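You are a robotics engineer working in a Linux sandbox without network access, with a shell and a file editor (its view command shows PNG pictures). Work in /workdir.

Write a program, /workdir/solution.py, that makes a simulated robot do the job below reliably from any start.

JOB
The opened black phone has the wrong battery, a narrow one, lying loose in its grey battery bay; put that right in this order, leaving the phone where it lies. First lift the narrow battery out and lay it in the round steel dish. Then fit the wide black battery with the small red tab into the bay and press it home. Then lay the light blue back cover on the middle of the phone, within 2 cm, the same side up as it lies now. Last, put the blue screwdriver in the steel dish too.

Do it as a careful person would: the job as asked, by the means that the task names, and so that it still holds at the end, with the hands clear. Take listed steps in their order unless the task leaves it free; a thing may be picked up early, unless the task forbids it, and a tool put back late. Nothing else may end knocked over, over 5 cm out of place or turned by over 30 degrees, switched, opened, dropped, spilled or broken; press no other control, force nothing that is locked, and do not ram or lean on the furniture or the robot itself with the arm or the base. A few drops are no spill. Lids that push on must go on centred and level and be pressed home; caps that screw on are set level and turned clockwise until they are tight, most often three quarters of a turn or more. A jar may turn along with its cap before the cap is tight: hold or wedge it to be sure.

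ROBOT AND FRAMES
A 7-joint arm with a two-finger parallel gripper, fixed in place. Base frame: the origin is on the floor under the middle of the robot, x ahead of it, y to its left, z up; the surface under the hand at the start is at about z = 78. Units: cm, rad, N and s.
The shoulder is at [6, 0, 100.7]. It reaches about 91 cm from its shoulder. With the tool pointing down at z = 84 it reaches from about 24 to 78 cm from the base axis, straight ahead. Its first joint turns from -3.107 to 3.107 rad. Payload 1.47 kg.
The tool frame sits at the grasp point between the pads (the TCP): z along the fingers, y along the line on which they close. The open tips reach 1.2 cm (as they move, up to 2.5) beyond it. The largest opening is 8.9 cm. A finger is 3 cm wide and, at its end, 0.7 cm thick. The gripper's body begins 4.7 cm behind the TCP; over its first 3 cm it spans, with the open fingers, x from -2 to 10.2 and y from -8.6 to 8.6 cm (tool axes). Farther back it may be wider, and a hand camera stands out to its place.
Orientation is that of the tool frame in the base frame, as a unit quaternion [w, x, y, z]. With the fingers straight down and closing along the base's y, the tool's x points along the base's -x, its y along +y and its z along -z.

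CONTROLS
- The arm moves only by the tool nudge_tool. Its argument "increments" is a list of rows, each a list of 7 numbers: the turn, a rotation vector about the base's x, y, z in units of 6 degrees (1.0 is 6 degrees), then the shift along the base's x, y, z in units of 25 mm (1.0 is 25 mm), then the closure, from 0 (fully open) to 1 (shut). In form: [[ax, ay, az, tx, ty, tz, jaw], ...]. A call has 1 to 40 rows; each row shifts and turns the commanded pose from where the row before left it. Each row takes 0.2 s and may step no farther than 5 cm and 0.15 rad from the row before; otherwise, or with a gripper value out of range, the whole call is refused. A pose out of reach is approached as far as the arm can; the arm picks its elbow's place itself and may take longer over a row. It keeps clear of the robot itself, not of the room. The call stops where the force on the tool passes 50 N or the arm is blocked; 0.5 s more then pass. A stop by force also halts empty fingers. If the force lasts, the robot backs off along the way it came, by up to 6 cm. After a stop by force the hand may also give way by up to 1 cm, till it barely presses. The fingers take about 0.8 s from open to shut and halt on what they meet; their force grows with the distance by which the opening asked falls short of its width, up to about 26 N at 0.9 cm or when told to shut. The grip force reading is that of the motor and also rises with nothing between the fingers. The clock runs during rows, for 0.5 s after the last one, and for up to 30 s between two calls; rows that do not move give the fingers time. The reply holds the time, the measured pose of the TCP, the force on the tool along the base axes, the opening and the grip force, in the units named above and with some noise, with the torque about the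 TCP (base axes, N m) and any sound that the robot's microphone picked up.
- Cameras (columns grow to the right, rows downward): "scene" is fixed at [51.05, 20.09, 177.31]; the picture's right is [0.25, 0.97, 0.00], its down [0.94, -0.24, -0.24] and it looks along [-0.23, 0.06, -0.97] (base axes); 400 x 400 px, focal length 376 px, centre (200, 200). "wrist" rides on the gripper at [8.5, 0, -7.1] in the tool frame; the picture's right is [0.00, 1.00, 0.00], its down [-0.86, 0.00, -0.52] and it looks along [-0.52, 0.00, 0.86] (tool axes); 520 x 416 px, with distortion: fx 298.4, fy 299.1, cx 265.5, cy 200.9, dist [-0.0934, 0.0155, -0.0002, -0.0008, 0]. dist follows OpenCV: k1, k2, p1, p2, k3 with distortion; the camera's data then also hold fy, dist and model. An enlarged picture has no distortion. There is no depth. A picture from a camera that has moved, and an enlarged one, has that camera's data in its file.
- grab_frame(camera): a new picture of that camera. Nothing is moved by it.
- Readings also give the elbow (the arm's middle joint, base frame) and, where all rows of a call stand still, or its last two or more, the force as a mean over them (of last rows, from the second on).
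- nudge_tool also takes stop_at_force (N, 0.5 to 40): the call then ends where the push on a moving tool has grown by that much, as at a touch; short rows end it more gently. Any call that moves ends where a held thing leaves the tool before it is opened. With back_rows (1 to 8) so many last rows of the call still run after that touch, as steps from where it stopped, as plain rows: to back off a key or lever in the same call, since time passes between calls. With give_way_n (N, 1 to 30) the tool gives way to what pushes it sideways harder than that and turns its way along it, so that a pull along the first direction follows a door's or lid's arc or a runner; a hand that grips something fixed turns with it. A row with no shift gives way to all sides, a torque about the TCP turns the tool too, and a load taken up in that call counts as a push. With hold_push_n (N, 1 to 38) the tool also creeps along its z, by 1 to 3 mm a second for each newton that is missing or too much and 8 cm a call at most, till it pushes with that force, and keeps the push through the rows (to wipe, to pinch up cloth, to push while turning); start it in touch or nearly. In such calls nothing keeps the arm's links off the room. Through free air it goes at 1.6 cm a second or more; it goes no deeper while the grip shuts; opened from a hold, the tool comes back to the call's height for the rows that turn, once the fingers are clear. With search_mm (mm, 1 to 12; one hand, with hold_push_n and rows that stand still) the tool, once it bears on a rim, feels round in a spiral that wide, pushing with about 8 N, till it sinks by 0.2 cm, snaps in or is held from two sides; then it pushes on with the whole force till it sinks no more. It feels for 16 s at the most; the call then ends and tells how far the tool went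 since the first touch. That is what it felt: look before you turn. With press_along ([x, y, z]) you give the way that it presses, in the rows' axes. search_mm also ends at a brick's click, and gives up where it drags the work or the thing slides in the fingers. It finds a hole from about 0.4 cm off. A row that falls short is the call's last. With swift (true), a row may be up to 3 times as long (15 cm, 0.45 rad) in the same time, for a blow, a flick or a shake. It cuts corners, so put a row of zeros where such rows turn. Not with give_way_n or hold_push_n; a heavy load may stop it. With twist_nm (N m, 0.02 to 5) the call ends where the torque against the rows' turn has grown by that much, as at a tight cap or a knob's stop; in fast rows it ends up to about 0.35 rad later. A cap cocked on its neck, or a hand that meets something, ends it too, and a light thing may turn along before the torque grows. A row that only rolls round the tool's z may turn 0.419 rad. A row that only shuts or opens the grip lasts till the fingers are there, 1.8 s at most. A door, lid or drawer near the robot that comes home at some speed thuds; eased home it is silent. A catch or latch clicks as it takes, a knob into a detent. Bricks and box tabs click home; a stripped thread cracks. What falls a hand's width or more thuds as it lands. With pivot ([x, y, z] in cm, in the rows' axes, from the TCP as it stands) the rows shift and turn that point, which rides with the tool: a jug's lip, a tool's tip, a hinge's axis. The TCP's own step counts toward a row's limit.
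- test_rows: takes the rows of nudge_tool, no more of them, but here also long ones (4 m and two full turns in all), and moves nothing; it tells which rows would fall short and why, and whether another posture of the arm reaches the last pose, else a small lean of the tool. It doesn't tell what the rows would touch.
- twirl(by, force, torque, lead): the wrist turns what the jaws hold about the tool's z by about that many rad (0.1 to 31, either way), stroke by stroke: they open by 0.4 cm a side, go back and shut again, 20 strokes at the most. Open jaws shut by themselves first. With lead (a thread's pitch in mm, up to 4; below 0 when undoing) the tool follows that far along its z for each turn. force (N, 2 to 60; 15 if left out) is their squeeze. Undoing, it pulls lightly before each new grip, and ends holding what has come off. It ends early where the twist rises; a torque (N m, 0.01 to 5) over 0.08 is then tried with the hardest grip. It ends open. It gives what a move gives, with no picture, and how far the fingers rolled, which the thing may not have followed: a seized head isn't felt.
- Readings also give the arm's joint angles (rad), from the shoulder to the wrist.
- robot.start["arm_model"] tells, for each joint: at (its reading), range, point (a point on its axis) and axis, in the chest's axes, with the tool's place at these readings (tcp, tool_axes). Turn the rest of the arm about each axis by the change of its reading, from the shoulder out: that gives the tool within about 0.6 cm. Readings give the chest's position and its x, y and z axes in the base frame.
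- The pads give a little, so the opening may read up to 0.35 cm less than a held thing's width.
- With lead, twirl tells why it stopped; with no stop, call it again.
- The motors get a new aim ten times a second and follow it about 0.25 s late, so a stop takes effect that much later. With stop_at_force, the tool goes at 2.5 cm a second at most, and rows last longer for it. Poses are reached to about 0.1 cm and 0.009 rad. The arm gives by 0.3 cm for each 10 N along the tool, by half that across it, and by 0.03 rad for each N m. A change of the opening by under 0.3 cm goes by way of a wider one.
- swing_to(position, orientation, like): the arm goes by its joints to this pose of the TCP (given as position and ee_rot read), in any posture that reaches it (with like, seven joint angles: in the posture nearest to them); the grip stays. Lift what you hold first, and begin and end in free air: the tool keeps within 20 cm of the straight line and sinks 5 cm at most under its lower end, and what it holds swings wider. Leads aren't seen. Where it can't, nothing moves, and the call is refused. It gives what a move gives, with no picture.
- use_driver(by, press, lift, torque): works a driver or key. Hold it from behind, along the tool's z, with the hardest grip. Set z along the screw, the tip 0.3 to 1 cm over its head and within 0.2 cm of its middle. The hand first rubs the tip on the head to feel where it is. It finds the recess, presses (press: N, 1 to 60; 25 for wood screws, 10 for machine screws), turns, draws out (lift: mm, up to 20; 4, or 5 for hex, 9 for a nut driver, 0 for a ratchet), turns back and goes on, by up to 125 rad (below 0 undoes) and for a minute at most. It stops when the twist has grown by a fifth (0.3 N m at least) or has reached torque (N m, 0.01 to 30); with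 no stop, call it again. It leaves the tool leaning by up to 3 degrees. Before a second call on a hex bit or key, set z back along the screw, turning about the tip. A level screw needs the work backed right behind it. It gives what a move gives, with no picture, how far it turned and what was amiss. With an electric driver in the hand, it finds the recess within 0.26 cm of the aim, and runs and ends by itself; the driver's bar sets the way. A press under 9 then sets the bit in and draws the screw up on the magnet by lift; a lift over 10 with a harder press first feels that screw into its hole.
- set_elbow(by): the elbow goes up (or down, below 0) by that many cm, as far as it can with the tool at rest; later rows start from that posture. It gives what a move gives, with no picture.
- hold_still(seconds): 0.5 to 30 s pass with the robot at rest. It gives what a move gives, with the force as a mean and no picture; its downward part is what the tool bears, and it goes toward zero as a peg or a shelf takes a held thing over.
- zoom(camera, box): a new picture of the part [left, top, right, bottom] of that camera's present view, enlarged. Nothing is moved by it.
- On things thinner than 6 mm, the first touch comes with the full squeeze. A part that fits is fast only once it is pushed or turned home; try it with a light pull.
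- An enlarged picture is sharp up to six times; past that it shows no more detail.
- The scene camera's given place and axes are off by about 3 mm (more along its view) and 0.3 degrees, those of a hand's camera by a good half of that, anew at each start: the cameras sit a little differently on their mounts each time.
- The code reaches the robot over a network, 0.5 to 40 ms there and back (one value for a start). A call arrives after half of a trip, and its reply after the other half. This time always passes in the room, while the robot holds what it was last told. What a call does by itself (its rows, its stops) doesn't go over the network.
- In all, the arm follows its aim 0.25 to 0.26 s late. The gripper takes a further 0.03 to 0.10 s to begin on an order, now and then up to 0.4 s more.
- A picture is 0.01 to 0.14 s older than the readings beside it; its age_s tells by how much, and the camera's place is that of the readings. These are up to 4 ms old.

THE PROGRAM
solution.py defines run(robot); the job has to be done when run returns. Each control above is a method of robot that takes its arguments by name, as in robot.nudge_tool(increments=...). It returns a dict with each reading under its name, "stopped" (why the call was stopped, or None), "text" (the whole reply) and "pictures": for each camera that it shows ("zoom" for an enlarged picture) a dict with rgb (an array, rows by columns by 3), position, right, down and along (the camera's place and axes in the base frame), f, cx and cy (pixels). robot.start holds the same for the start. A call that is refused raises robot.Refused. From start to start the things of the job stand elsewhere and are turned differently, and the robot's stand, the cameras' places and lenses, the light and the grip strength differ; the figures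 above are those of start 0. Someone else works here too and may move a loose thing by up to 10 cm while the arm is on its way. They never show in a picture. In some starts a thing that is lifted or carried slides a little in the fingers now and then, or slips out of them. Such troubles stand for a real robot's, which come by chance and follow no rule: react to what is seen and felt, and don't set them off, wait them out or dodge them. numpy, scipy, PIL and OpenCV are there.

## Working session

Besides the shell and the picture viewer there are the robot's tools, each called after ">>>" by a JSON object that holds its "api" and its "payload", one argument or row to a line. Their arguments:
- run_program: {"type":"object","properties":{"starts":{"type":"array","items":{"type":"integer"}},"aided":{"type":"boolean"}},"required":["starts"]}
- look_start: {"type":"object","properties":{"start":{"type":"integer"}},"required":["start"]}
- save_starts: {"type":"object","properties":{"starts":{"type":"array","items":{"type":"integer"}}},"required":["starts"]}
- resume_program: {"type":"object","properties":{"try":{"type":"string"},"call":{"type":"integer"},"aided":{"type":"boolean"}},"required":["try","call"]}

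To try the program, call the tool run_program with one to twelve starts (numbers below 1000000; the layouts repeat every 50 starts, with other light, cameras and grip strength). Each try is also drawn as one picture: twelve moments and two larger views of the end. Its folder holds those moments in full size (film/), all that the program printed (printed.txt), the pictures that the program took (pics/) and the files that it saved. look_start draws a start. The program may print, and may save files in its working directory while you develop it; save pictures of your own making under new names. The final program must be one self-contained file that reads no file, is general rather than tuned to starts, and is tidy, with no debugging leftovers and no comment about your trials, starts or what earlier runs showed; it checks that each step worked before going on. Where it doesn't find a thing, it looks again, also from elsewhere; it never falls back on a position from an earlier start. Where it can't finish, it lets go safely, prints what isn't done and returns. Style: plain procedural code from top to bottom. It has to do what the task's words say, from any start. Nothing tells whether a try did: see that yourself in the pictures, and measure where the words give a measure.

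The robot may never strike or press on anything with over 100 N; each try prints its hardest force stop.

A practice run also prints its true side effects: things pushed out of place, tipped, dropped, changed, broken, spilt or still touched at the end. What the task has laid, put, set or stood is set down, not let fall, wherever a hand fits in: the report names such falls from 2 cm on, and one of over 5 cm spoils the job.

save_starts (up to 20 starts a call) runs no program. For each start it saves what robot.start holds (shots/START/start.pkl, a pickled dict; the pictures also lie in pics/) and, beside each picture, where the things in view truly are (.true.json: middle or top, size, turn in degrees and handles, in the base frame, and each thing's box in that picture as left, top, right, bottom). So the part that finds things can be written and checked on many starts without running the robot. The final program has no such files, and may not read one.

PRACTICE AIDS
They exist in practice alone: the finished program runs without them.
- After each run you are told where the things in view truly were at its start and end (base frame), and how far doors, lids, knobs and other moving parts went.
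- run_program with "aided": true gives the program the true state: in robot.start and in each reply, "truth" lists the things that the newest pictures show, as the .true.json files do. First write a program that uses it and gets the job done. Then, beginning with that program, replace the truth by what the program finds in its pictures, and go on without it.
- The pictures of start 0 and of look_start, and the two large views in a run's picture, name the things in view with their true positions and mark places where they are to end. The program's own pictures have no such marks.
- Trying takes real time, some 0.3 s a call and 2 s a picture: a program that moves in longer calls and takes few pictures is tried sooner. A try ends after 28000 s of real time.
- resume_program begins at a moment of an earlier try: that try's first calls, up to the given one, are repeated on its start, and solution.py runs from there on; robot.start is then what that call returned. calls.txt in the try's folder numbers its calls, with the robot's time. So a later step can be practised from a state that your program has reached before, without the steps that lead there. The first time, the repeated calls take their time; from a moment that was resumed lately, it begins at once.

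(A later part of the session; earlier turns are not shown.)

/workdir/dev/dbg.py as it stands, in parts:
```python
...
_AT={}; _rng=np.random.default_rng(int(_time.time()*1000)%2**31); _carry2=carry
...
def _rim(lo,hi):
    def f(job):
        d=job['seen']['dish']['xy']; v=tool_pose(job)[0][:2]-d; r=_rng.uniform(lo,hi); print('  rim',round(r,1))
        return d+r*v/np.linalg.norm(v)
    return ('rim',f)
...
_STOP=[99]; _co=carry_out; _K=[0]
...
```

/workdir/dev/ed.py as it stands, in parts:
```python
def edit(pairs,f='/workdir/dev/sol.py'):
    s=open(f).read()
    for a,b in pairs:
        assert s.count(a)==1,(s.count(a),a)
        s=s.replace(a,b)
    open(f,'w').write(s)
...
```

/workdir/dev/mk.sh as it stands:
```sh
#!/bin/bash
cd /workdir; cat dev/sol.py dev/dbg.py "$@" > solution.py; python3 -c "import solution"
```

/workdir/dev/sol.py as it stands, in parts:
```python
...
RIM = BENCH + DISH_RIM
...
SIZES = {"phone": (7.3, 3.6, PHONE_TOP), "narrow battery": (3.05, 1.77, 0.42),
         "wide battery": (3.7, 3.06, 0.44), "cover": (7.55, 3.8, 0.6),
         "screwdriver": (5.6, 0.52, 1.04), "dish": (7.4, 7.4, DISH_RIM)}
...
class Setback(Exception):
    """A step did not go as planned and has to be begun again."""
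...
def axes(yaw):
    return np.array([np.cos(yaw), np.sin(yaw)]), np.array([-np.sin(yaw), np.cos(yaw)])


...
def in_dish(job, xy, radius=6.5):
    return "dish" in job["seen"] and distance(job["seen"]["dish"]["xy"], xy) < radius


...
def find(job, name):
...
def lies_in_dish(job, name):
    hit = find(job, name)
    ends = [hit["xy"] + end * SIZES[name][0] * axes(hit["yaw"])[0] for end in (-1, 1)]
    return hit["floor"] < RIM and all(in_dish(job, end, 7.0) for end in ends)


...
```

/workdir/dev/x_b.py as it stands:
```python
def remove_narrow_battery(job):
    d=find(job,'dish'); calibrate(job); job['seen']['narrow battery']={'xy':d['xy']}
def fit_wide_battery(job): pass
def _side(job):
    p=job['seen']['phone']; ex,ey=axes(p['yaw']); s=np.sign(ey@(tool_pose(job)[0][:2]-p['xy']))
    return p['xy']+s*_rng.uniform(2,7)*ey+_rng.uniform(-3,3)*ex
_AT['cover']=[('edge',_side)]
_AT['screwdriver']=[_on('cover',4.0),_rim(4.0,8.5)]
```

```bash
cd /workdir; sed -n 480,1000p dev/sol.py
```

```text
        for rough in match(pic, name, LOOKS[name], xy, 8.0, 0.2, np.radians(np.arange(0, 180, 7.5)), floor):
            hit = rough["score"] > 0.45 and refine(job, pic, name, rough)
            if hit and (floor < RIM or on_rim(job, name, hit)):
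                hits.append(hit)
                break
    return max(hits, key=lambda h: h["score"], default=None)


def examine(job, name, xy):
    """Look for the thing around xy, moving the camera until it is right above it."""
    found = None
    for _ in range(3):
        hit = identify(job, look_down(job, name, xy), name, xy)
        if hit is None or not 22 < distance(hit["xy"], SHOULDER[:2]) < 92:
            break
        off_centre, xy = distance(hit["xy"], job["view"]["xy"]), hit["xy"]
        if off_centre < 1.5 or hit["score"] > 0.7:
            found = job["seen"][name] = hit
        if off_centre < 1.5:
            break
    return found


def guesses(job, name):
    """Places to try: where the thing was last, then what both cameras show from several poses."""
    xy = job["seen"][name]["xy"] if name in job["seen"] else None
    if xy is not None:
        yield xy
        if name != "dish" and in_dish(job, xy, 9.0):
            middle = job["seen"]["dish"]["xy"]
            yield middle + 7.5 * (xy - middle) / max(distance(xy, middle), 0.01)
            yield middle
        yield xy - 4.5 * axes(bearing(xy))[0]
    heading = bearing(job["seen"].get("phone", {"xy": tool_pose(job)[0]})["xy"])
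    for turn in (None, 0.0, -0.6, 0.6, -1.1):
        if turn is not None:
            aim_camera(job, SHOULDER[:2] + 58 * axes(heading + turn)[0], 42.0)
        hits = scan(picture(job, "wrist"), name) + scan(picture(job, "scene"), name)
        hits.sort(key=lambda h: (0 if xy is None else 0.01 * max(distance(h["xy"], xy), 12)) - h["score"])
        for hit in hits[:3]:
            yield hit["xy"]


def find(job, name):
    tried = []
    for xy in guesses(job, name):
        if all(distance(xy, other) > 2 for other in tried):
            tried.append(xy)
            hit = examine(job, name, xy)
            if hit:
                return hit
    raise Setback(f"the {name} is not to be seen")


def find_phone(job, name, hit):
    """Look for the phone afresh; while this thing lies on it and hides it, its last place has to do."""
    phone = job["seen"]["phone"]
    if not lies_on_phone(job, name, hit):
        return find(job, "phone")
    return phone if name == "cover" else examine(job, "phone", phone["xy"]) or phone


def calibrate(job):
    """Measure the wrist camera's offset from two views of the phone with the hand turned."""
    phone = find(job, "phone")
    places, frames = [], []
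    for turn in (-0.9, 0.9):
        pic = look_down(job, "phone", phone["xy"], turn)
        hit = identify(job, pic, "phone", phone["xy"])
        if hit is None:
            raise Setback("the phone is no longer where it was")
        places.append(hit["xy"])
        frames.append(np.column_stack([pic["right"][:2], pic["down"][:2]]))
    bias = job["bias"] + np.linalg.solve(frames[0] - frames[1], places[1] - places[0])
    if np.linalg.norm(bias) > 0.9:
        raise Setback("two views of the phone disagree")
    job["bias"], job["view"] = bias, None


def glimpse(job, name, hit, span):
    """How far a thing lies from where it was seen, judged past the fingers and what they hold.

    A thing that a close look has found again at the very place in doubt counts as unmoved.
    """
    if distance(job["doubted"].get(name, SHOULDER[:2]), hit["xy"]) < 0.3:
        return np.zeros(2)
    pic, px = picture(job, "wrist"), 0.1
    position, frame = tool_pose(job)
    opening = job["now"]["width"]
    points, around = (plane(hit["xy"], hit["yaw"], hit["floor"] + face_height(name),
                            ticks(SIZES[name][0] + margin, px), ticks(SIZES[name][1] + margin, px))
                      for margin in (1.0, 1.0 + span))
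    rays = (points - position) @ frame - CAMERA
    x, y, _ = np.moveaxis(CAMERA + rays * ((tip_reach(opening) - CAMERA[2]) / rays[..., 2:]), -1, 0)
    hidden = (x < 1.9) & (np.abs(y) > opening / 2 - 0.25)
    if job["held"]:
        hidden |= (x < job["held"]["front"] + 0.8) & (np.abs(y) < opening / 2 + 0.5)
    u, v = project(pic, points)
    rows, columns = pic["rgb"].shape[:2]
    visible = ~hidden & (u > 2) & (u < columns - 2) & (v > 2) & (v < rows - 2)
    view = sample(pic, picture_features(pic, name, 2 * px), points)
    if name == "dish":
        expected = drawing(name, hit["look"], px, span)
    else:
        expected = sample(hit["pic"], picture_features(hit["pic"], name, 2 * px), around)
    scores = cv2.matchTemplate(expected, view, cv2.TM_CCOEFF_NORMED, mask=np.uint8(visible))
    _, score, _, (i, j) = cv2.minMaxLoc(np.where(np.abs(scores) <= 1, scores, 0))
    shift = (np.array(scores.shape[::-1]) // 2 - (i, j)) * px @ np.array(axes(hit["yaw"]))
    if score < 0.5 or (name != "dish" and np.linalg.norm(shift) > 0.6):
        job["doubted"][name] = hit["xy"]
        raise Setback(f"the {name} seems to have moved")
    return shift


# ---------------------------------------------------------------- taking and laying down

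def reachable_attitude(name, spot, yaw, least_pitch=0.0):
    """The most upright attitude that reaches the spot; only a round handle allows roll."""
    side = np.sign(axes(yaw)[1] @ (spot - SHOULDER[:2]))
    rolls = np.radians(np.arange(0, 34, 2)) if name == "screwdriver" else [0.0]
    options = [(yaw, pitch, side * roll) for roll in rolls for pitch in np.arange(least_pitch, 0.83, 0.035)]
    for attitude in sorted(options, key=lambda a: a[1] + 2.5 * abs(a[2])):
        if within_reach(np.append(spot, BENCH + 0.5), orientation(attitude)):
            return attitude
    raise Setback(f"the {name} is out of reach")


def crowding(job, name, hit, spot, room):
    """How deep the thing, were it at this spot, and the fingers beside it reach into other things."""
    half_length, half_width, _ = SIZES[name]
    body = footprint(spot, hit["yaw"], half_length, half_width)
    total = 0.0
    for other, seen in job["seen"].items():
        if other != name and "yaw" in seen:
            fingers = footprint(spot, hit["yaw"], 2.0, half_width + room + (2.8 if other == "dish" else 0.9))
            total += max(-gap(other, seen, body), -gap(other, seen, fingers), 0)
    return total


def slide(job, name, hit, goal, turn=0.0):
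    """Press lightly on a thing with the fingertips and slide it to the goal."""
    spot, opening = hit["xy"], 2.0
    if name == "screwdriver":
        ends = [spot + along * axes(hit["yaw"])[0] for along in (2.0, -0.5, 4.5)]
        spot, opening = max(ends, key=lambda end: min(distance(end, job["seen"]["dish"]["xy"]), 13.0)), 0.6
    way = np.append(goal - hit["xy"], 0.0)
    farthest = max(spot, spot + way[:2], key=lambda point: distance(point, SHOULDER[:2]))
    attitude = reachable_attitude(name, farthest, nearest(hit["yaw"], bearing(spot)))
    if in_dish(job, spot, 13.0):
        inward = job["seen"]["dish"]["xy"] - spot
        yaw = nearest(hit["yaw"], np.arctan2(inward[1], inward[0]))
        attitude, opening = (yaw, *(0.6 * np.array(axes(yaw)) @ inward / np.linalg.norm(inward))), 0.6
    frame = orientation(attitude)
    contact = np.append(spot, hit["floor"] + SIZES[name][2]) - frame @ fingertip(attitude, opening)
    back = frame[:, 2] / frame[2, 2]
    travel(job, contact + (DISH_RIM + 2) * back, attitude)
    set_opening(job, opening)
    if feel(job, contact + 2.2 * back - tool_pose(job)[0], 4.0, 0.4) or not feel(job, -3.4 * back):
        raise Setback(f"the fingers did not come down on the {name}")
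    count = int(max(np.linalg.norm(way) / 0.25, abs(turn) / 0.03)) + 3
    job["seen"][name] = {"xy": goal}
    send(job, rest(2) + [(turn / count * UP, way / count)] * count + rest(2),
         hold_push_n=5.0, press_along=[0, 0, -1])
    rise(job, 3.0)


def free_up(job, name, hit):
    """Slide a thing that the fingers cannot get round to a place close by where they can."""
    phone = job["seen"]["phone"]
    inland = (phone["xy"] + job["seen"]["dish"]["xy"]) / 2
    if name == "narrow battery" and over_bay(job, hit["xy"], 2.8):
        slide(job, name, hit, bay_middle(phone), nearest(phone["yaw"] - hit["yaw"], 0))
    else:
        spots = [hit["xy"] + radius * axes(angle)[0] for radius in (3, 4.5, 6, 7.5, 9)
                 for angle in np.radians(np.arange(0, 360, 20))]
        slide(job, name, hit, min(spots, key=lambda spot: 15 * np.sqrt(crowding(job, name, hit, spot, 1.7))
                                  + distance(spot, hit["xy"]) + 0.3 * distance(spot, inland)))
    raise Setback(f"there was no room for the fingers round the {name}")


def has_room(job, name, hit, room, spot):
    """Whether the open fingers fit on both sides of the thing at this spot."""
    if hit["floor"] == RIM:
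        return True
    if name == "narrow battery" and over_bay(job, hit["xy"], 1.3):
        phone = job["seen"]["phone"]
        sides = np.array([-1, 1]) * (SIZES[name][1] + room + 0.7)
        corners = plane(hit["xy"], hit["yaw"], 0, np.array([-1.5, 1.5]), sides)[..., :2]
        return np.abs((corners - phone["xy"]) @ axes(phone["yaw"])[1]).max() < BAY_HALF_WIDTH - 0.05
    if name == "screwdriver":
        return not in_dish(job, spot, 10.8)
    return crowding(job, name, hit, hit["xy"], room) == 0


def footing_on_phone(job, hit, yaw):
    """The fingertips' lowest level and the hand's roll for taking the cover where it lies on the phone.

    A finger that would come near the phone stays above it; the other reaches down to the bench.
    """
    right, left = (int(gap("phone", job["seen"]["phone"], footprint(hit["xy"] + y * axes(yaw)[1], yaw, 1.6, 0.9)) < 0.2)
                   for y in (-4.3, 4.3))
    return BENCH + (PHONE_TOP + 0.1) * left * right, 0.09 * (left - right)


def take(job, name, hit, yaw, room, along=0.0, clearance=0.0):
    """Grip a thing across its width, with the fingertips down on what it lies on.

    The open fingers have this much room on each side, hold it at along from its middle, and
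    stay at least the clearance above the ground.
    """
    spot, floor, lean = hit["xy"] + along * axes(hit["yaw"])[0], hit["floor"], 0.0
    if name == "cover" and lies_on_phone(job, name, hit):
        floor, lean = footing_on_phone(job, hit, yaw)
    elif not has_room(job, name, hit, room, spot):
        free_up(job, name, hit)
    half_length, half_width, thickness = SIZES[name]
    width = 2 * half_width
    opening = min(width + 2 * room, FULL_OPENING)
    middle = np.append(hit["xy"], floor + thickness / 2 + half_width * abs(lean))
    goal = job["seen"]["dish" if name in FOR_THE_DISH else "phone"]["xy"]
    least_pitch = reachable_attitude(name, goal + 5 * axes(bearing(goal))[0], bearing(goal))[1]
    attitude = np.add(reachable_attitude(name, spot, yaw, least_pitch), (0, 0, lean))
    frame = orientation(attitude)
    aim = np.append(spot, middle[2]) - frame @ fingertip(attitude, width)

    def at(height, spread):
        return aim + frame[:, 2] * (height - aim[2] + tip_depth(frame, spread)) / frame[2, 2]

    travel(job, at(max(RIM + 1, floor + thickness + 2), opening), attitude)
    set_opening(job, opening)
    if feel(job, at(floor + thickness + 1.2, opening) - tool_pose(job)[0], 4.0, 0.45):
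        free_up(job, name, hit)
    trim(job, at(floor + thickness + 1.2, opening), attitude, [0.15, 0.08, 0.3])
    glimpse(job, name, hit, 1.5)
    touched = feel(job, at(floor - 0.25, opening) - tool_pose(job)[0])
    ground = tip_height(job) if touched else floor
    if ground > floor + 0.46 * thickness:
        free_up(job, name, hit)
    job["opening"] = max(width - 1.1, 0.0)
    level = max(ground, floor + clearance) if clearance else ground
    send(job, [(np.zeros(3), at(level, width) - tool_pose(job)[0])] + rest(4))
    if abs(job["now"]["width"] - width + 0.1) > 0.35 or job["now"]["grasp_force"] < 8:
        raise Setback(f"the fingers missed the {name}")
    position, frame = tool_pose(job)
    offset = (middle - position) @ frame * [1, 0, 1]
    job["held"] = {"name": name, "width": job["now"]["width"], "offset": offset, "attitude": attitude,
                   "front": offset[0] + half_length, "home": middle[:2], "floor": floor}


def holding_pose(job, xy, height, attitude):
    """The TCP's place that puts the held thing's middle at xy and its underside at this height."""
    held = job["held"]
    return np.append(xy, height + SIZES[held["name"]][2] / 2) - orientation(attitude) @ held["offset"]


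def carry(job, xy, yaw, height):
    """Bring the held thing over xy, this high above the bench, or higher if the dish is near."""
    here = tool_pose(job)[0]
    if any(in_dish(job, point, 10.5) for point in np.linspace(here[:2], xy, 30)):
        height = max(height, OVER_RIM)
    attitude = (yaw, job["held"]["attitude"][1], 0.0)
    goal = holding_pose(job, xy, BENCH + height, attitude)
    if goal[2] > here[2] + 0.2:
        move(job, np.append(here[:2], goal[2]))
    move(job, goal, attitude)
    return attitude


def set_down(job, xy, floor, attitude, tolerance=0.2):
    """Lower the held thing until it is borne, open the fingers and draw them back."""
    above = holding_pose(job, xy, floor + 1.2, attitude)
    if tool_pose(job)[0][2] > above[2] + 0.5:
        touched = feel(job, above - tool_pose(job)[0], 4.0, 0.4)
    else:
        touched = False
    if not touched:
        above = holding_pose(job, xy, floor + 0.6, attitude)
        move(job, above, attitude)
        trim(job, above, attitude, [tolerance, tolerance, 0.2])
        feel(job, -1.6 * UP, step=0.06)
    let_go(job)


def let_go(job):
    width = job["held"]["width"] if job["held"] else job["now"]["width"]
    job["held"] = None
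    set_opening(job, min(width + 0.8, FULL_OPENING))
    rise(job, 3.0 + (DISH_RIM if in_dish(job, tool_pose(job)[0][:2], 9) else 0))


def lay_in_dish(job, yaw, side):
    """Lay the held thing in the dish, by side to the left of its middle, if it still stands there."""
    name, dish = job["held"]["name"], job["seen"]["dish"]
    for _ in range(3):
        xy = dish["xy"] + side * axes(yaw)[1]
        attitude = carry(job, xy, yaw, OVER_RIM)
        shift = glimpse(job, "dish", dish, 3.0)
        if np.linalg.norm(shift) < 1.0:
            job["seen"][name] = {"xy": xy}
            set_down(job, xy, BENCH + DISH_FLOOR, attitude)
            return
        dish["xy"] = dish["xy"] + shift
    raise Setback("the dish is no longer where it was")


def recover(job):
    """After a setback, lay a held thing back where it was taken and lift the hand clear."""
    held = job["held"]
    if held:
        job["seen"][held["name"]] = {"xy": held["home"]}
        over = holding_pose(job, held["home"], held["floor"], held["attitude"])
        if distance(tool_pose(job)[0][:2], over[:2]) > 0.5:
            rise(job, 2.5)
            move(job, np.append(over[:2], tool_pose(job)[0][2]), held["attitude"])
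        set_down(job, held["home"], held["floor"], held["attitude"])
    else:
        let_go(job)


# ---------------------------------------------------------------- the four steps

def lies_in_dish(job, name):
    hit = find(job, name)
    ends = [hit["xy"] + end * SIZES[name][0] * axes(hit["yaw"])[0] for end in (-1, 1)]
    return hit["floor"] < RIM and all(in_dish(job, end, 7.0) for end in ends)


def remove_narrow_battery(job):
    dish = find(job, "dish")
    if "narrow battery" not in job["seen"]:
        calibrate(job)
        job["seen"]["narrow battery"] = {"xy": find(job, "phone")["xy"]}
    if lies_in_dish(job, "narrow battery"):
        return
    hit = job["seen"]["narrow battery"]
    take(job, "narrow battery", hit, nearest(hit["yaw"], bearing(hit["xy"])), 0.36)
    lay_in_dish(job, bearing(dish["xy"]), 2.1)
    find(job, "dish")
    if not lies_in_dish(job, "narrow battery"):
        raise Setback("the narrow battery does not lie in the dish")


def insert_battery(job, phone, hit):
    """Carry the wide battery over the bay, contacts toward the board, and set it in."""
    bay = bay_middle(phone)
    turn = nearest(phone["yaw"] - hit["yaw"], 0, 2 * np.pi)
    yaw = nearest(hit["yaw"], (bearing(hit["xy"]) + bearing(bay) - turn) / 2)
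    take(job, "wide battery", hit, yaw, 0.55)
    attitude = carry(job, bay, yaw + turn, PHONE_TOP + 1.0)
    glimpse(job, "phone", phone, 1.5)
    job["seen"]["wide battery"] = {"xy": bay}
    set_down(job, bay, BENCH + PHONE_TOP - 0.35, attitude, 0.05)


def press(job, xy, yaw, force):
    """Press on the battery with the fingertips."""
    attitude = (nearest(yaw, bearing(xy)), 0.0, 0.0)
    above = np.append(xy, BENCH + PHONE_TOP + tip_reach(2.5))
    travel(job, above + 2.5 * UP, attitude)
    set_opening(job, 2.5)
    move(job, above + 0.7 * UP, attitude)
    feel(job, -1.4 * UP, force, 0.06)
    height = tip_height(job) - BENCH
    rise(job, 3.0)
    return height


def fit_wide_battery(job):
    hit = find(job, "wide battery")
    phone = find_phone(job, "wide battery", hit)
    bay = bay_middle(phone)
    if not over_bay(job, hit["xy"], 2.5):
        insert_battery(job, phone, hit)
        hit = find(job, "wide battery")
    miss, turn = distance(hit["xy"], bay), nearest(phone["yaw"] - hit["yaw"], 0, 2 * np.pi)
    if miss > 0.13 or abs(turn) > 0.03:
        slide(job, "wide battery", hit, bay + 0.15 * (bay - hit["xy"]) / max(miss, 0.13), turn)
        hit = find(job, "wide battery")
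        if distance(hit["xy"], bay) > 0.4:
            raise Setback("the wide battery lies on the bay's rim")
    height = press(job, hit["xy"], phone["yaw"], 8.0)
    hit = find(job, "wide battery")
    if not (job["snapped"] and height < PHONE_TOP + 0.15 and distance(hit["xy"], bay) < 0.5):
        raise Setback("the wide battery is not home")


def is_centred(cover, phone):
    return distance(cover["xy"], phone["xy"]) < 1.2 and abs(nearest(cover["yaw"] - phone["yaw"], 0)) < 0.2


def lay_cover(job):
    hit = find(job, "cover")
    phone = find_phone(job, "cover", hit)
    if is_centred(hit, phone):
        return
    take(job, "cover", hit, nearest(hit["yaw"], bearing(hit["xy"])), 0.64)
    yaw = nearest(phone["yaw"], bearing(phone["xy"]))
    side = np.sign(axes(yaw)[1] @ (hit["xy"] - phone["xy"]))
    carry(job, phone["xy"] + 9.0 * side * axes(yaw)[1], yaw, 2.2)
    glimpse(job, "phone", phone, 1.5)
    attitude = carry(job, phone["xy"], yaw, 2.2)
    job["seen"]["cover"] = {"xy": phone["xy"]}
    set_down(job, phone["xy"], BENCH + PHONE_TOP, attitude)
    if not is_centred(find(job, "cover"), phone):
        raise Setback("the cover does not lie on the middle of the phone")


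def handle_spot(hit, shifts):
    """Where to grip the handle, and after which sideways shift, to keep the fingers off the cable.

    Also tells whether the cable is near even so.
    """
    xs, ys = ticks(8, 0.1), ticks(4.5, 0.1)
    view = sample(hit["pic"], features(hit["pic"]["rgb"], "cable", 1.0),
                  plane(hit["xy"], hit["yaw"], hit["floor"] + 0.3, xs, ys))
    light, tint, _ = np.moveaxis(view - np.median(view, axis=(0, 1)), -1, 0)
    aside = np.abs(ys)[:, None]
    foreign = ((np.abs(tint) > 0.4) & (aside > 0.75)) | ((light - tint > 0.55) & (light > 0.1) & (aside > 0.45))
    options = []
    for shift in shifts:
        for along in np.arange(-0.5, 4.1, 0.25):
            clutter = foreign[np.abs(ys - shift) < 2.0][:, np.abs(xs - along) < 1.9].mean()
            crowded = clutter > 0.003
            options.append((2 * crowded + 20 * clutter + 0.2 * abs(along - 2.0) + 0.4 * abs(shift), along, shift, crowded))
    return min(options)[1:]


def stow_screwdriver(job):
    dish = find(job, "dish")
    battery = examine(job, "narrow battery", job["seen"]["narrow battery"]["xy"])
    if lies_in_dish(job, "screwdriver"):
        return
    hit = job["seen"]["screwdriver"]
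    on_bench = not in_dish(job, hit["xy"], 13.0) and not lies_on_phone(job, "screwdriver", hit)
    along, shift, crowded = handle_spot(hit, [0.0, -2.4, 2.4] if job["rolls"] < 2 else [0.0]) if on_bench else (2.0, 0, 0)
    if shift:
        job["rolls"] += 1
        slide(job, "screwdriver", hit, hit["xy"] + shift * axes(hit["yaw"])[1])
        hit = find(job, "screwdriver")
        along, _, crowded = handle_spot(hit, [0.0])
    take(job, "screwdriver", hit, nearest(hit["yaw"], bearing(hit["xy"])), 0.5, along, 0.43 * crowded)
    yaw, side = bearing(dish["xy"]), 0.0
    if battery:
        yaw = nearest(battery["yaw"], yaw)
        side = -1.5 * np.sign(axes(yaw)[1] @ (battery["xy"] - dish["xy"]))
    lay_in_dish(job, yaw, side)
    find(job, "dish")
    if not lies_in_dish(job, "screwdriver"):
        raise Setback("the screwdriver does not lie in the dish")


def carry_out(job, step):
    """Try a step until its own checks pass; tell whether they did."""
    for _ in range(ATTEMPTS):
        try:
            step(job)
            return True
        except (Setback, job["robot"].Refused) as trouble:
            print(f"Setback: {trouble}")
        for _ in range(3):
            try:
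                recover(job)
                break
            except (Setback, job["robot"].Refused) as trouble:
                print(f"Setback while letting go: {trouble}")
    return False


def run(robot):
    job = {"robot": robot, "now": robot.start, "opening": FULL_OPENING, "held": None, "view": None,
           "seen": {}, "doubted": {}, "bias": np.zeros(2), "snapped": False, "rolls": 0}
    for name in ("phone", "wide battery", "cover", "screwdriver", "dish"):
        hits = scan(robot.start["pictures"]["scene"], name)
        if hits and hits[0]["score"] > 0.72:
            job["seen"][name] = hits[0]
    steps = [("narrow battery into the dish", remove_narrow_battery),
             ("wide battery pressed home", fit_wide_battery),
             ("cover onto the phone", lay_cover),
             ("screwdriver into the dish", stow_screwdriver),
             ("cover still on the phone", lay_cover)]
    carry_out(job, unfold)
    for number, (title, step) in enumerate(steps):
        if not carry_out(job, step):
            print("Not done: " + "; ".join(title for title, _ in steps[number:]))
            break
        print(f"Done: {title}")
    carry_out(job, lambda job: rise(job, 15.0))
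```

```bash
cd /workdir; cat dev/lg.sh; cat dev/ed.py; dev/mk.sh dev/x_b.py; ls runs | tail -5
```

```text
#!/bin/bash
grep '^>' /workdir/runs/$1/log.txt | grep -v "identify dish" | sed 's/stopped in row//; s/the force on the tool changed by as much as was ask//; s/ battery//g; s/^> *//' | cut -c1-140
def edit(pairs,f='/workdir/dev/sol.py'):
    s=open(f).read()
    for a,b in pairs:
        assert s.count(a)==1,(s.count(a),a)
        s=s.replace(a,b)
    open(f,'w').write(s)
def between(a,b,new,f='/workdir/dev/sol.py'):
    s=open(f).read(); assert s.count(a)==1,(s.count(a),a); i=s.index(a); j=s.index(b,i+1)
    open(f,'w').write(s[:i]+new+s[j:])
022_start3
022_start33
022_start5
022_start6
022_start9
```

>>> {"api": "run_program", "payload": {
  "starts": [13,21,3,5],
  "aided": true
}}

```text
start 13: the program ran to its end; ended at 342 s after 106 calls; force stops 0; side effects: blue screwdriver was let fall 2 cm into its place; picture: runs/023_start13/film.png
truly, at the start (base frame, cm): thin old battery middle [33.9, 48.1, 78.5], turned -45.0 degrees; steel parts dish middle [62.8, 10.2, 80.1], turned -124.0 degrees; opened phone middle [33.9, 48.1, 78.4], turned -45.0 degrees; phone back cover middle [11.4, 67.0, 78.3], turned -45.0 degrees; blue screwdriver middle [43.9, 55.6, 78.5], turned 72.0 degrees; board cover middle [37.5, 51.7, 78.6], turned -45.0 degrees; phone battery middle [38.9, 34.7, 78.2], turned -45.0 degrees; charging cable middle [48.0, 56.1, 78.2]
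truly, at the end (base frame, cm): steel parts dish middle [62.8, 10.2, 80.1], turned -124.0 degrees; phone back cover middle [33.9, 48.0, 79.1], turned -45.0 degrees; blue screwdriver middle [63.0, 11.6, 78.9], turned 75.0 degrees; phone battery middle [38.9, 34.7, 78.2], turned -45.0 degrees; charging cable middle [48.0, 56.1, 78.2]; rubber band middle [64.6, 58.3, 80.4], turned -17.0 degrees; label backing strip middle [58.8, 66.4, 78.0]; rubber band middle [64.3, 59.6, 80.2], turned -45.0 degrees; yellow parts tray middle [67.0, 56.7, 79.0], turned -48.0 degrees; short old battery middle [68.3, 56.6, 79.5], turned -43.0 degrees; speaker frame middle [67.4, 60.2, 80.5], turned -19.0 degrees; flex cable middle [65.4, 65.5, 79.1], turned -48.0 degrees; plastic pry tool middle [65.7, 65.6, 78.8], turned -25.0 degrees; old toothbrush middle [67.3, 66.7, 79.1], turned -38.0 degrees; spares case middle [72.2, 55.2, 80.4], turned -62.0 degrees; big old battery middle [70.9, 60.7, 80.1], turned -48.0 degrees
truly, parts that move: charger switch turns from -9 (shut) to 9 (open) degrees: -9 at the start, -9 to -9 on the way, -9 at the end; phone power button slides from 0 (shut) to 1 (open) mm: -0 at the start, -0 to -0 on the way, -0 at the end
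[23] Setback: TEST DROP cover edge at [31.84, 53.13] -> ([31.8, 53.2, 79.0], 5)
[57] Setback: TEST DROP screwdriver on cover at [31.04, 45.64] -> ([30.9, 45.2, 79.7], 3)
[78] Setback: TEST DROP screwdriver rim at [60.01, 13.2] -> ([60.1, 12.6, 81.0], 98)
[86] slide screwdriver [60.16, 12.31] -> [55.66, 20.11] 0.0
[93] Setback: there was no room for the fingers round the screwdriver
[106] calls 106 cpu 143

start 21: the program ran to its end; ended at 513 s after 157 calls; force stops 0; side effects: none; picture: runs/023_start21/film.png
truly, at the start (base frame, cm): thin old battery middle [33.9, 48.1, 78.5], turned -45.0 degrees; steel parts dish middle [60.3, 7.2, 80.1], turned -123.0 degrees; opened phone middle [33.9, 48.1, 78.4], turned -45.0 degrees; phone back cover middle [10.9, 60.0, 78.3], turned -45.0 degrees; blue screwdriver middle [66.1, 29.9, 78.5], turned -78.0 degrees; board cover middle [37.5, 51.7, 78.6], turned -45.0 degrees; phone battery middle [38.9, 34.7, 78.2], turned -45.0 degrees
truly, at the end (base frame, cm): steel parts dish middle [60.3, 7.1, 80.1], turned -123.0 degrees; phone back cover middle [33.5, 47.8, 79.1], turned -45.0 degrees; blue screwdriver middle [60.1, 7.0, 78.9], turned 7.0 degrees; phone battery middle [38.9, 34.7, 78.2], turned -45.0 degrees; charging cable middle [48.2, 56.0, 78.2]; label backing strip middle [58.8, 66.4, 78.0]; yellow parts tray middle [67.0, 56.7, 79.0], turned -48.0 degrees; short old battery middle [68.3, 56.6, 79.5], turned -43.0 degrees; speaker frame middle [67.4, 60.2, 80.5], turned -17.0 degrees; plastic pry tool middle [65.7, 65.6, 78.8], turned -25.0 degrees; old toothbrush middle [67.3, 66.7, 79.1], turned -38.0 degrees; tape scrap middle [27.5, 85.5, 78.8], turned -63.0 degrees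; spares case middle [72.2, 55.2, 80.4], turned -62.0 degrees; shield can middle [30.7, 86.0, 78.4], turned -71.0 degrees; fine tweezers middle [26.1, 85.8, 78.2], turned 102.0 degrees; flex cable middle [31.9, 86.4, 78.7], turned -81.0 degrees
truly, parts that move: phone power button slides from 0 (shut) to 1 (open) mm: -0 at the start, -0 to -0 on the way, -0 at the end; charger switch turns from -9 (shut) to 9 (open) degrees: -9 at the start, -9 to -9 on the way, -9 at the end
[23] Setback: TEST DROP cover edge at [31.57, 54.38] -> ([31.4, 54.4, 78.9], 5)
[56] Setback: TEST DROP screwdriver on cover at [36.53, 44.13] -> ([36.6, 41.9, 78.5], 1)
[76] Setback: TEST DROP screwdriver rim at [55.87, 14.58] -> ([55.9, 14.7, 78.5], 1)
[84] slide screwdriver [55.99, 14.78] -> [53.74, 18.68] 0.0
[92] Setback: there was no room for the fingers round the screwdriver
[102] slide screwdriver [55.67, 15.37] -> [53.42, 19.27] 0.0
[110] Setback: there was no room for the fingers round the screwdriver
[120] slide screwdriver [55.35, 15.96] -> [53.85, 18.56] 0.0
[128] Setback: there was no room for the fingers round the screwdriver
[157] calls 157 cpu 192

start 3: the program ran to its end; ended at 362 s after 124 calls; force stops 0; side effects: dish was pushed out of place; picture: runs/023_start3/film.png
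truly, at the start (base frame, cm): thin old battery middle [53.0, 15.0, 78.5], turned -90.0 degrees; steel parts dish middle [45.1, -25.2, 80.1], turned 56.0 degrees; opened phone middle [53.0, 15.0, 78.4], turned -90.0 degrees; phone back cover middle [48.6, 52.8, 78.3], turned -90.0 degrees; blue screwdriver middle [66.6, -7.7, 78.5], turned -67.0 degrees; phone battery middle [47.0, 2.0, 78.2], turned -90.0 degrees; board cover middle [58.1, 15.0, 78.6], turned -90.0 degrees; charging cable middle [68.6, 10.6, 78.2]
truly, at the end (base frame, cm): steel parts dish middle [35.3, -22.5, 80.1], turned 46.0 degrees; phone back cover middle [52.6, 14.9, 79.1], turned -91.0 degrees; blue screwdriver middle [32.9, -21.9, 78.9], turned -14.0 degrees; phone battery middle [47.0, 2.0, 78.2], turned -90.0 degrees; charging cable middle [68.6, 10.6, 78.2]; rubber band middle [82.0, 0.4, 80.4], turned -62.0 degrees; label backing strip middle [83.5, 10.3, 78.0]; rubber band middle [82.6, 1.6, 80.2], turned -90.0 degrees; yellow parts tray middle [82.4, -2.3, 79.0], turned -94.0 degrees; short old battery middle [83.3, -3.3, 79.5], turned -88.0 degrees; speaker frame middle [85.2, -0.1, 80.5], turned -62.0 degrees; flex cable middle [87.6, 5.0, 79.1], turned -93.0 degrees; plastic pry tool middle [87.9, 4.8, 78.8], turned -70.0 degrees; old toothbrush middle [89.7, 4.5, 79.1], turned -83.0 degrees; spares case middle [85.1, -7.0, 80.5], turned -107.0 degrees; big old battery middle [88.1, -2.2, 80.1], turned -93.0 degrees
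truly, parts that move: phone power button slides from 0 (shut) to 1 (open) mm: -0 at the start, -0 to -0 on the way, -0 at the end
[23] Setback: TEST DROP cover edge at [52.84, 18.66] -> ([52.6, 18.7, 79.0], 11)
[38] Setback: the phone seems to have moved
[75] Setback: TEST DROP screwdriver on cover at [52.1, 13.59] -> ([52.2, 15.5, 79.4], 45)
[93] Setback: TEST DROP screwdriver rim at [46.3, -19.69] -> ([41.8, -24.2, 80.9], 108)
[101] slide screwdriver [41.78, -24.05] -> [33.32, -20.97] 0.0
[108] Setback: there was no room for the fingers round the screwdriver
[124] calls 124 cpu 145

start 5: the program ran to its end; ended at 406 s after 129 calls; force stops 0; side effects: none; picture: runs/023_start5/film.png
truly, at the start (base frame, cm): thin old battery middle [33.9, 48.1, 78.5], turned -45.0 degrees; steel parts dish middle [60.4, 19.1, 80.1], turned -57.0 degrees; opened phone middle [33.9, 48.1, 78.4], turned -45.0 degrees; phone back cover middle [10.4, 62.5, 78.3], turned -45.0 degrees; blue screwdriver middle [26.8, 54.3, 78.5], turned 1.0 degrees; board cover middle [37.5, 51.7, 78.6], turned -45.0 degrees; phone battery middle [38.9, 34.7, 78.2], turned -45.0 degrees; charging cable middle [48.0, 56.1, 78.2]
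truly, at the end (base frame, cm): steel parts dish middle [60.6, 18.4, 80.1], turned -60.0 degrees; opened phone middle [33.9, 48.1, 78.4], turned -45.0 degrees; phone back cover middle [33.6, 47.7, 79.1], turned -46.0 degrees; blue screwdriver middle [60.4, 18.3, 78.9], turned 109.0 degrees; phone battery middle [38.9, 34.7, 78.2], turned -45.0 degrees; charging cable middle [48.0, 56.1, 78.2]; label backing strip middle [58.8, 66.4, 78.0]; rubber band middle [64.7, 58.3, 80.4], turned -17.0 degrees; rubber band middle [64.3, 59.6, 80.2], turned -45.0 degrees; yellow parts tray middle [67.0, 56.7, 79.0], turned -48.0 degrees; short old battery middle [68.3, 56.6, 79.5], turned -43.0 degrees; speaker frame middle [67.4, 60.2, 80.5], turned -17.0 degrees; flex cable middle [65.4, 65.5, 79.1], turned -48.0 degrees; plastic pry tool middle [65.7, 65.6, 78.8], turned -25.0 degrees; old toothbrush middle [67.3, 66.7, 79.1], turned -38.0 degrees; tape scrap middle [27.4, 85.4, 78.8], turned -65.0 degrees
truly, parts that move: phone power button slides from 0 (shut) to 1 (open) mm: -0 at the start, -0 to -0 on the way, -0 at the end
[25] Setback: TEST DROP cover edge at [32.86, 52.49] -> ([32.9, 52.5, 79.1], 3)
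[54] Setback: the screwdriver seems to have moved
[77] Setback: TEST DROP screwdriver on cover at [37.58, 50.91] -> ([38.9, 52.6, 80.1], 87)
[87] Setback: the screwdriver seems to have moved
[102] Setback: TEST DROP screwdriver rim at [57.3, 24.44] -> ([57.2, 24.8, 82.7], 150)
[129] calls 129 cpu 186
```

```bash
cd /workdir/dev; cp sol.py sol_v3.py; python3 - <<'E'
from ed import *
edit([('''def lies_in_dish(job, name):
    hit = find(job, name)
    ends = [hit["xy"] + end * SIZES[name][0] * axes(hit["yaw"])[0] for end in (-1, 1)]
    return hit["floor"] < RIM and all(in_dish(job, end, 7.0) for end in ends)
''','''def lies_in_dish(job, name):
    """Whether the thing lies or leans inside the dish, and not across its rim."""
    hit = find(job, name)
    ends = [hit["xy"] + end * SIZES[name][0] * axes(hit["yaw"])[0] for end in (-1, 1)]
    return in_dish(job, hit["xy"], 6.1) and (hit["floor"] < RIM or any(in_dish(job, end, 6.5) for end in ends))
'''),
('''    inland = (phone["xy"] + job["seen"]["dish"]["xy"]) / 2
    if name == "narrow battery" and over_bay''','''    inland = (phone["xy"] + job["seen"]["dish"]["xy"]) / 2
    if hit["floor"] == RIM or in_dish(job, hit["xy"], 6.1):
        raise Setback(f"the {name} rests on the dish, which sliding would drag along")
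    if name == "narrow battery" and over_bay''')])
E
cat > x_a.py <<'E'
_AT['narrow battery']=[_rim(6.4,7.1),_rim(5.8,6.8)]; _STOP[0]=1
E
cd ..; dev/mk.sh dev/x_a.py
```

```text
(no output)
```

>>> {"api": "run_program", "payload": {
  "starts": [6,8,10,11,12,15],
  "aided": true
}}

```text
start 6: the program ran to its end; ended at 142 s after 31 calls; force stops 0; side effects: thin old battery was let fall 4 cm into its place; picture: runs/024_start6/film.png
truly, at the start (base frame, cm): thin old battery middle [33.9, 55.1, 78.5], turned -45.0 degrees; steel parts dish middle [59.5, 24.6, 80.1], turned 126.0 degrees; opened phone middle [33.9, 55.2, 78.4], turned -45.0 degrees; phone back cover middle [3.9, 71.3, 78.3], turned -45.0 degrees; blue screwdriver middle [56.9, 50.0, 78.5], turned -23.0 degrees; phone battery middle [38.9, 41.7, 78.2], turned -45.0 degrees; board cover middle [37.5, 58.8, 78.6], turned -45.0 degrees; usb plug middle [19.8, 85.7, 110.0], turned 153.0 degrees; earbud middle [22.1, 86.3, 112.1], turned 175.0 degrees; thick usb cable middle [20.4, 85.5, 121.7]
truly, at the end (base frame, cm): thin old battery middle [58.2, 26.0, 78.6], turned 124.0 degrees; steel parts dish middle [59.4, 24.6, 80.1], turned 126.0 degrees; opened phone middle [33.9, 55.2, 78.4], turned -45.0 degrees; phone back cover middle [3.9, 71.3, 78.3], turned -45.0 degrees; blue screwdriver middle [56.9, 50.0, 78.5], turned -23.0 degrees; phone battery middle [38.9, 41.7, 78.2], turned -45.0 degrees; usb plug middle [89.2, 39.7, 79.1], turned -45.0 degrees; tape scrap middle [73.7, 57.2, 78.1], turned -130.0 degrees; board cover middle [37.5, 58.8, 78.6], turned -45.0 degrees; charging cable middle [48.0, 63.1, 78.2]; spares case middle [72.1, 62.3,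 80.5], turned -62.0 degrees; short old battery middle [68.3, 63.7, 79.5], turned -43.0 degrees; yellow parts tray middle [67.0, 63.8, 79.0], turned -48.0 degrees; rubber band middle [64.7, 65.4, 80.4], turned -17.0 degrees; empty pouch middle [77.2, 60.3, 79.5], turned -32.0 degrees
truly, parts that move: charger switch turns from -9 (shut) to 9 (open) degrees: -9 at the start, -9 to -9 on the way, -9 at the end; phone power button slides from 0 (shut) to 1 (open) mm: -0 at the start, -0 to -0 on the way, -0 at the end
[21] Setback: TEST DROP narrow battery rim at [55.31, 29.68] -> ([58.2, 26.0, 78.6], 180)
[31] Not done: wide battery pressed home; cover onto the phone; screwdriver into the dish; cover still on the phone
[31] calls 31 cpu 107

start 8: the program ran to its end; ended at 215 s after 58 calls; force stops 0; side effects: thin old battery was let fall 3 cm into its place; picture: runs/024_start8/film.png
truly, at the start (base frame, cm): thin old battery middle [26.8, 48.1, 78.5], turned -45.0 degrees; steel parts dish middle [55.9, 15.2, 80.1], turned -5.0 degrees; opened phone middle [26.9, 48.1, 78.4], turned -45.0 degrees; phone back cover middle [4.3, 55.2, 78.3], turned -45.0 degrees; blue screwdriver middle [48.6, 42.5, 78.5], turned -125.0 degrees; board cover middle [30.5, 51.7, 78.6], turned -45.0 degrees; phone battery middle [31.8, 34.7, 78.2], turned -45.0 degrees; charging cable middle [40.9, 56.1, 78.2]
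truly, at the end (base frame, cm): thin old battery middle [54.1, 16.2, 78.6], turned 141.0 degrees; steel parts dish middle [55.9, 15.2, 80.1], turned -5.0 degrees; opened phone middle [26.9, 48.1, 78.4], turned -45.0 degrees; phone back cover middle [4.3, 55.2, 78.3], turned -45.0 degrees; blue screwdriver middle [48.6, 42.5, 78.5], turned -125.0 degrees; phone battery middle [31.8, 34.7, 78.2], turned -45.0 degrees; usb plug middle [82.1, 32.6, 79.1], turned -45.0 degrees; charger switch middle [84.6, 35.2, 82.0], turned to -9.0 degrees (shut -9.0, open 9.0); tape scrap middle [66.7, 50.1, 78.1], turned -130.0 degrees; bench charger middle [86.3, 36.8, 79.8], turned -45.0 degrees; board cover middle [30.5, 51.7, 78.6], turned -45.0 degrees; spares case middle [65.1, 55.2, 80.5], turned -62.0 degrees; charging cable middle [40.9, 56.1, 78.2]
truly, parts that move: charger switch turns from -9 (shut) to 9 (open) degrees: -9 at the start, -9 to -9 on the way, -9 at the end; phone power button slides from 0 (shut) to 1 (open) mm: -0 at the start, -0 to -0 on the way, -0 at the end
[19] Setback: the narrow battery left the fingers
[27] slide narrow battery [48.88, 23.26] -> [45.43, 26.15] 0.0
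[33] Setback: there was no room for the fingers round the narrow battery
[50] Setback: TEST DROP narrow battery rim at [51.74, 19.69] -> ([54.1, 16.2, 78.6], 180)
[58] Not done: wide battery pressed home; cover onto the phone; screwdriver into the dish; cover still on the phone
[58] calls 58 cpu 126

start 10: the program ran to its end; ended at 257 s after 80 calls; force stops 0; side effects: none; picture: runs/024_start10/film.png
truly, at the start (base frame, cm): thin old battery middle [33.9, 41.0, 78.5], turned -45.0 degrees; steel parts dish middle [64.3, 3.7, 80.1], turned -149.0 degrees; opened phone middle [33.9, 41.0, 78.4], turned -45.0 degrees; phone back cover middle [9.4, 47.0, 78.3], turned -45.0 degrees; blue screwdriver middle [47.3, 42.2, 78.6], turned -91.0 degrees; phone battery middle [38.9, 27.6, 78.2], turned -45.0 degrees; phone power button middle [37.4, 39.3, 78.4], slid to -0.0 (shut 0.0, open 0.1); board cover middle [37.5, 44.6, 78.6], turned -45.0 degrees; charging cable middle [48.0, 49.0, 78.2]; rubber band middle [64.7, 51.3, 80.4], turned -17.0 degrees; rubber band middle [64.3, 52.5, 80.2], turned -45.0 degrees; yellow parts tray middle [67.0, 49.6, 79.0], turned -48.0 degrees; short old battery middle [68.3, 49.6, 79.5], turned -43.0 degrees; speaker frame middle [67.4, 53.1, 80.5], turned -17.0 degrees; spares case middle [72.1, 48.2, 80.5], turned -62.0 degrees; tape scrap middle [73.7, 43.0, 78.1], turned -130.0 degrees
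truly, at the end (base frame, cm): thin old battery middle [64.1, 5.9, 78.6], turned -86.0 degrees; steel parts dish middle [64.3, 3.7, 80.1], turned -149.0 degrees; opened phone middle [33.9, 41.0, 78.4], turned -45.0 degrees; phone back cover middle [9.4, 47.0, 78.3], turned -45.0 degrees; blue screwdriver middle [47.3, 42.2, 78.6], turned -91.0 degrees; phone battery middle [38.9, 27.6, 78.2], turned -45.0 degrees; usb plug middle [89.2, 25.6, 79.1], turned -45.0 degrees; tape scrap middle [73.7, 43.0, 78.1], turned -130.0 degrees; bench charger middle [93.4, 29.8, 79.8], turned -45.0 degrees
truly, parts that move: phone power button slides from 0 (shut) to 1 (open) mm: -0 at the start, -0 to -0 on the way, -0 at the end; charger switch turns from -9 (shut) to 9 (open) degrees: -9 at the start, -9 to -9 on the way, -9 at the end
[23] Setback: TEST DROP narrow battery rim at [59.95, 9.15] -> ([59.9, 12.2, 78.2], 0)
[31] slide narrow battery [59.96, 12.22] -> [57.71, 16.11] 0.0
[38] Setback: there was no room for the fingers round the narrow battery
[56] Setback: TEST DROP narrow battery rim at [61.36, 9.53] -> ([61.4, 9.6, 82.5], 0)
[80] Not done: wide battery pressed home; cover onto the phone; screwdriver into the dish; cover still on the phone
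[80] calls 80 cpu 123

start 11: the program ran to its end; ended at 137 s after 33 calls; force stops 0; side effects: thin old battery was let fall 4 cm into its place; picture: runs/024_start11/film.png
truly, at the start (base frame, cm): thin old battery middle [33.9, 41.0, 78.5], turned -45.0 degrees; steel parts dish middle [56.8, 18.4, 80.1], turned -47.0 degrees; opened phone middle [33.9, 41.0, 78.4], turned -45.0 degrees; phone back cover middle [23.2, 49.9, 78.3], turned -45.0 degrees; blue screwdriver middle [46.9, 49.9, 78.5], turned 142.0 degrees; phone battery middle [38.9, 27.6, 78.2], turned -45.0 degrees
truly, at the end (base frame, cm): thin old battery middle [54.5, 21.0, 78.6], turned -49.0 degrees; steel parts dish middle [56.8, 18.4, 80.1], turned -47.0 degrees; opened phone middle [33.9, 41.0, 78.4], turned -45.0 degrees; phone back cover middle [23.2, 49.9, 78.3], turned -45.0 degrees; blue screwdriver middle [46.9, 49.9, 78.5], turned 142.0 degrees; phone battery middle [38.9, 27.6, 78.2], turned -45.0 degrees; phone power button middle [37.4, 39.3, 78.4], slid to -0.0 (shut 0.0, open 0.1); board cover middle [37.5, 44.6, 78.6], turned -45.0 degrees; charging cable middle [48.0, 49.0, 78.2]; tape scrap middle [73.7, 43.0, 78.1], turned -130.0 degrees; rubber band middle [64.7, 51.3, 80.4], turned -17.0 degrees; yellow parts tray middle [67.0, 49.6, 79.0], turned -48.0 degrees; short old battery middle [68.3, 49.6, 79.5], turned -43.0 degrees; spares case middle [72.1, 48.2, 80.5], turned -62.0 degrees; rubber band middle [64.3, 52.5, 80.2], turned -45.0 degrees; speaker frame middle [67.4, 53.1, 80.5], turned -17.0 degrees
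truly, parts that move: phone power button slides from 0 (shut) to 1 (open) mm: -0 at the start, -0 to -0 on the way, -0 at the end
[24] Setback: TEST DROP narrow battery rim at [52.48, 23.0] -> ([54.5, 21.0, 78.6], 0)
[32] Not done: wide battery pressed home; cover onto the phone; screwdriver into the dish; cover still on the phone
[32] calls 32 cpu 94

start 12: the program ran to its end; ended at 168 s after 47 calls; force stops 0; side effects: thin old battery was let fall 4 cm into its place; picture: runs/024_start12/film.png
truly, at the start (base frame, cm): thin old battery middle [33.9, 41.0, 78.5], turned -45.0 degrees; steel parts dish middle [56.9, 0.9, 80.1], turned 158.0 degrees; opened phone middle [33.9, 41.0, 78.4], turned -45.0 degrees; phone back cover middle [11.1, 58.6, 78.3], turned -45.0 degrees; blue screwdriver middle [53.9, 42.0, 78.5], turned -71.0 degrees; board cover middle [37.5, 44.6, 78.6], turned -45.0 degrees; phone battery middle [38.9, 27.6, 78.2], turned -45.0 degrees; charging cable middle [48.0, 49.0, 78.2]; flex cable middle [24.8, 79.1, 78.6], turned -66.0 degrees; tape scrap middle [27.5, 78.4, 78.8], turned -63.0 degrees; flex cable middle [27.3, 78.7, 78.6], turned -63.0 degrees; fine tweezers middle [26.1, 78.8, 78.2], turned 102.0 degrees; black tweezers middle [25.8, 80.2, 78.5], turned 100.0 degrees; shield can middle [27.4, 80.1, 79.1], turned -63.0 degrees
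truly, at the end (base frame, cm): thin old battery middle [55.3, 3.2, 78.6], turned 125.0 degrees; steel parts dish middle [56.9, 0.9, 80.1], turned 158.0 degrees; opened phone middle [33.9, 41.0, 78.4], turned -45.0 degrees; phone back cover middle [11.1, 58.6, 78.3], turned -45.0 degrees; blue screwdriver middle [53.9, 42.0, 78.5], turned -71.0 degrees; phone battery middle [38.9, 27.6, 78.2], turned -45.0 degrees
truly, parts that move: phone power button slides from 0 (shut) to 1 (open) mm: -0 at the start, -0 to -0 on the way, -0 at the end; charger switch turns from -9 (shut) to 9 (open) degrees: -9 at the start, -9 to -9 on the way, -9 at the end
[23] Setback: TEST DROP narrow battery rim at [53.59, 6.81] -> ([53.4, 6.9, 82.5], 0)
[39] Setback: TEST DROP narrow battery rim at [53.86, 6.33] -> ([55.3, 3.2, 78.6], 180)
[47] Not done: wide battery pressed home; cover onto the phone; screwdriver into the dish; cover still on the phone
[47] calls 47 cpu 106

start 15: the program ran to its end; ended at 636 s after 92 calls; force stops 0; side effects: thin old battery was let fall 4 cm into its place; picture: runs/024_start15/film.png
truly, at the start (base frame, cm): thin old battery middle [33.9, 48.1, 78.5], turned -45.0 degrees; steel parts dish middle [45.0, 19.2, 80.1], turned 53.0 degrees; opened phone middle [33.9, 48.1, 78.4], turned -45.0 degrees; phone back cover middle [9.7, 61.3, 78.3], turned -45.0 degrees; blue screwdriver middle [44.0, 41.2, 78.5], turned -168.0 degrees; phone battery middle [38.9, 34.7, 78.2], turned -45.0 degrees
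truly, at the end (base frame, cm): thin old battery middle [39.9, 29.1, 78.5], turned 100.0 degrees; steel parts dish middle [45.0, 19.2, 80.1], turned 53.0 degrees; opened phone middle [33.9, 48.1, 78.4], turned -45.0 degrees; phone back cover middle [9.7, 61.3, 78.3], turned -45.0 degrees; blue screwdriver middle [44.0, 41.2, 78.5], turned -168.0 degrees
truly, parts that move: charger switch turns from -9 (shut) to 9 (open) degrees: -9 at the start, -9 to -9 on the way, -9 at the end; phone power button slides from 0 (shut) to 1 (open) mm: -0 at the start, -0 to -0 on the way, -0 at the end
[24] Setback: TEST DROP narrow battery rim at [42.47, 25.87] -> ([39.9, 29.1, 78.5], 171)
[58] Setback: the narrow battery is not to be seen
[92] QUIT the narrow battery is not to be seen
[92] Not done: narrow battery into the dish; wide battery pressed home; cover onto the phone; screwdriver into the dish; cover still on the phone
[92] calls 92 cpu 533
```

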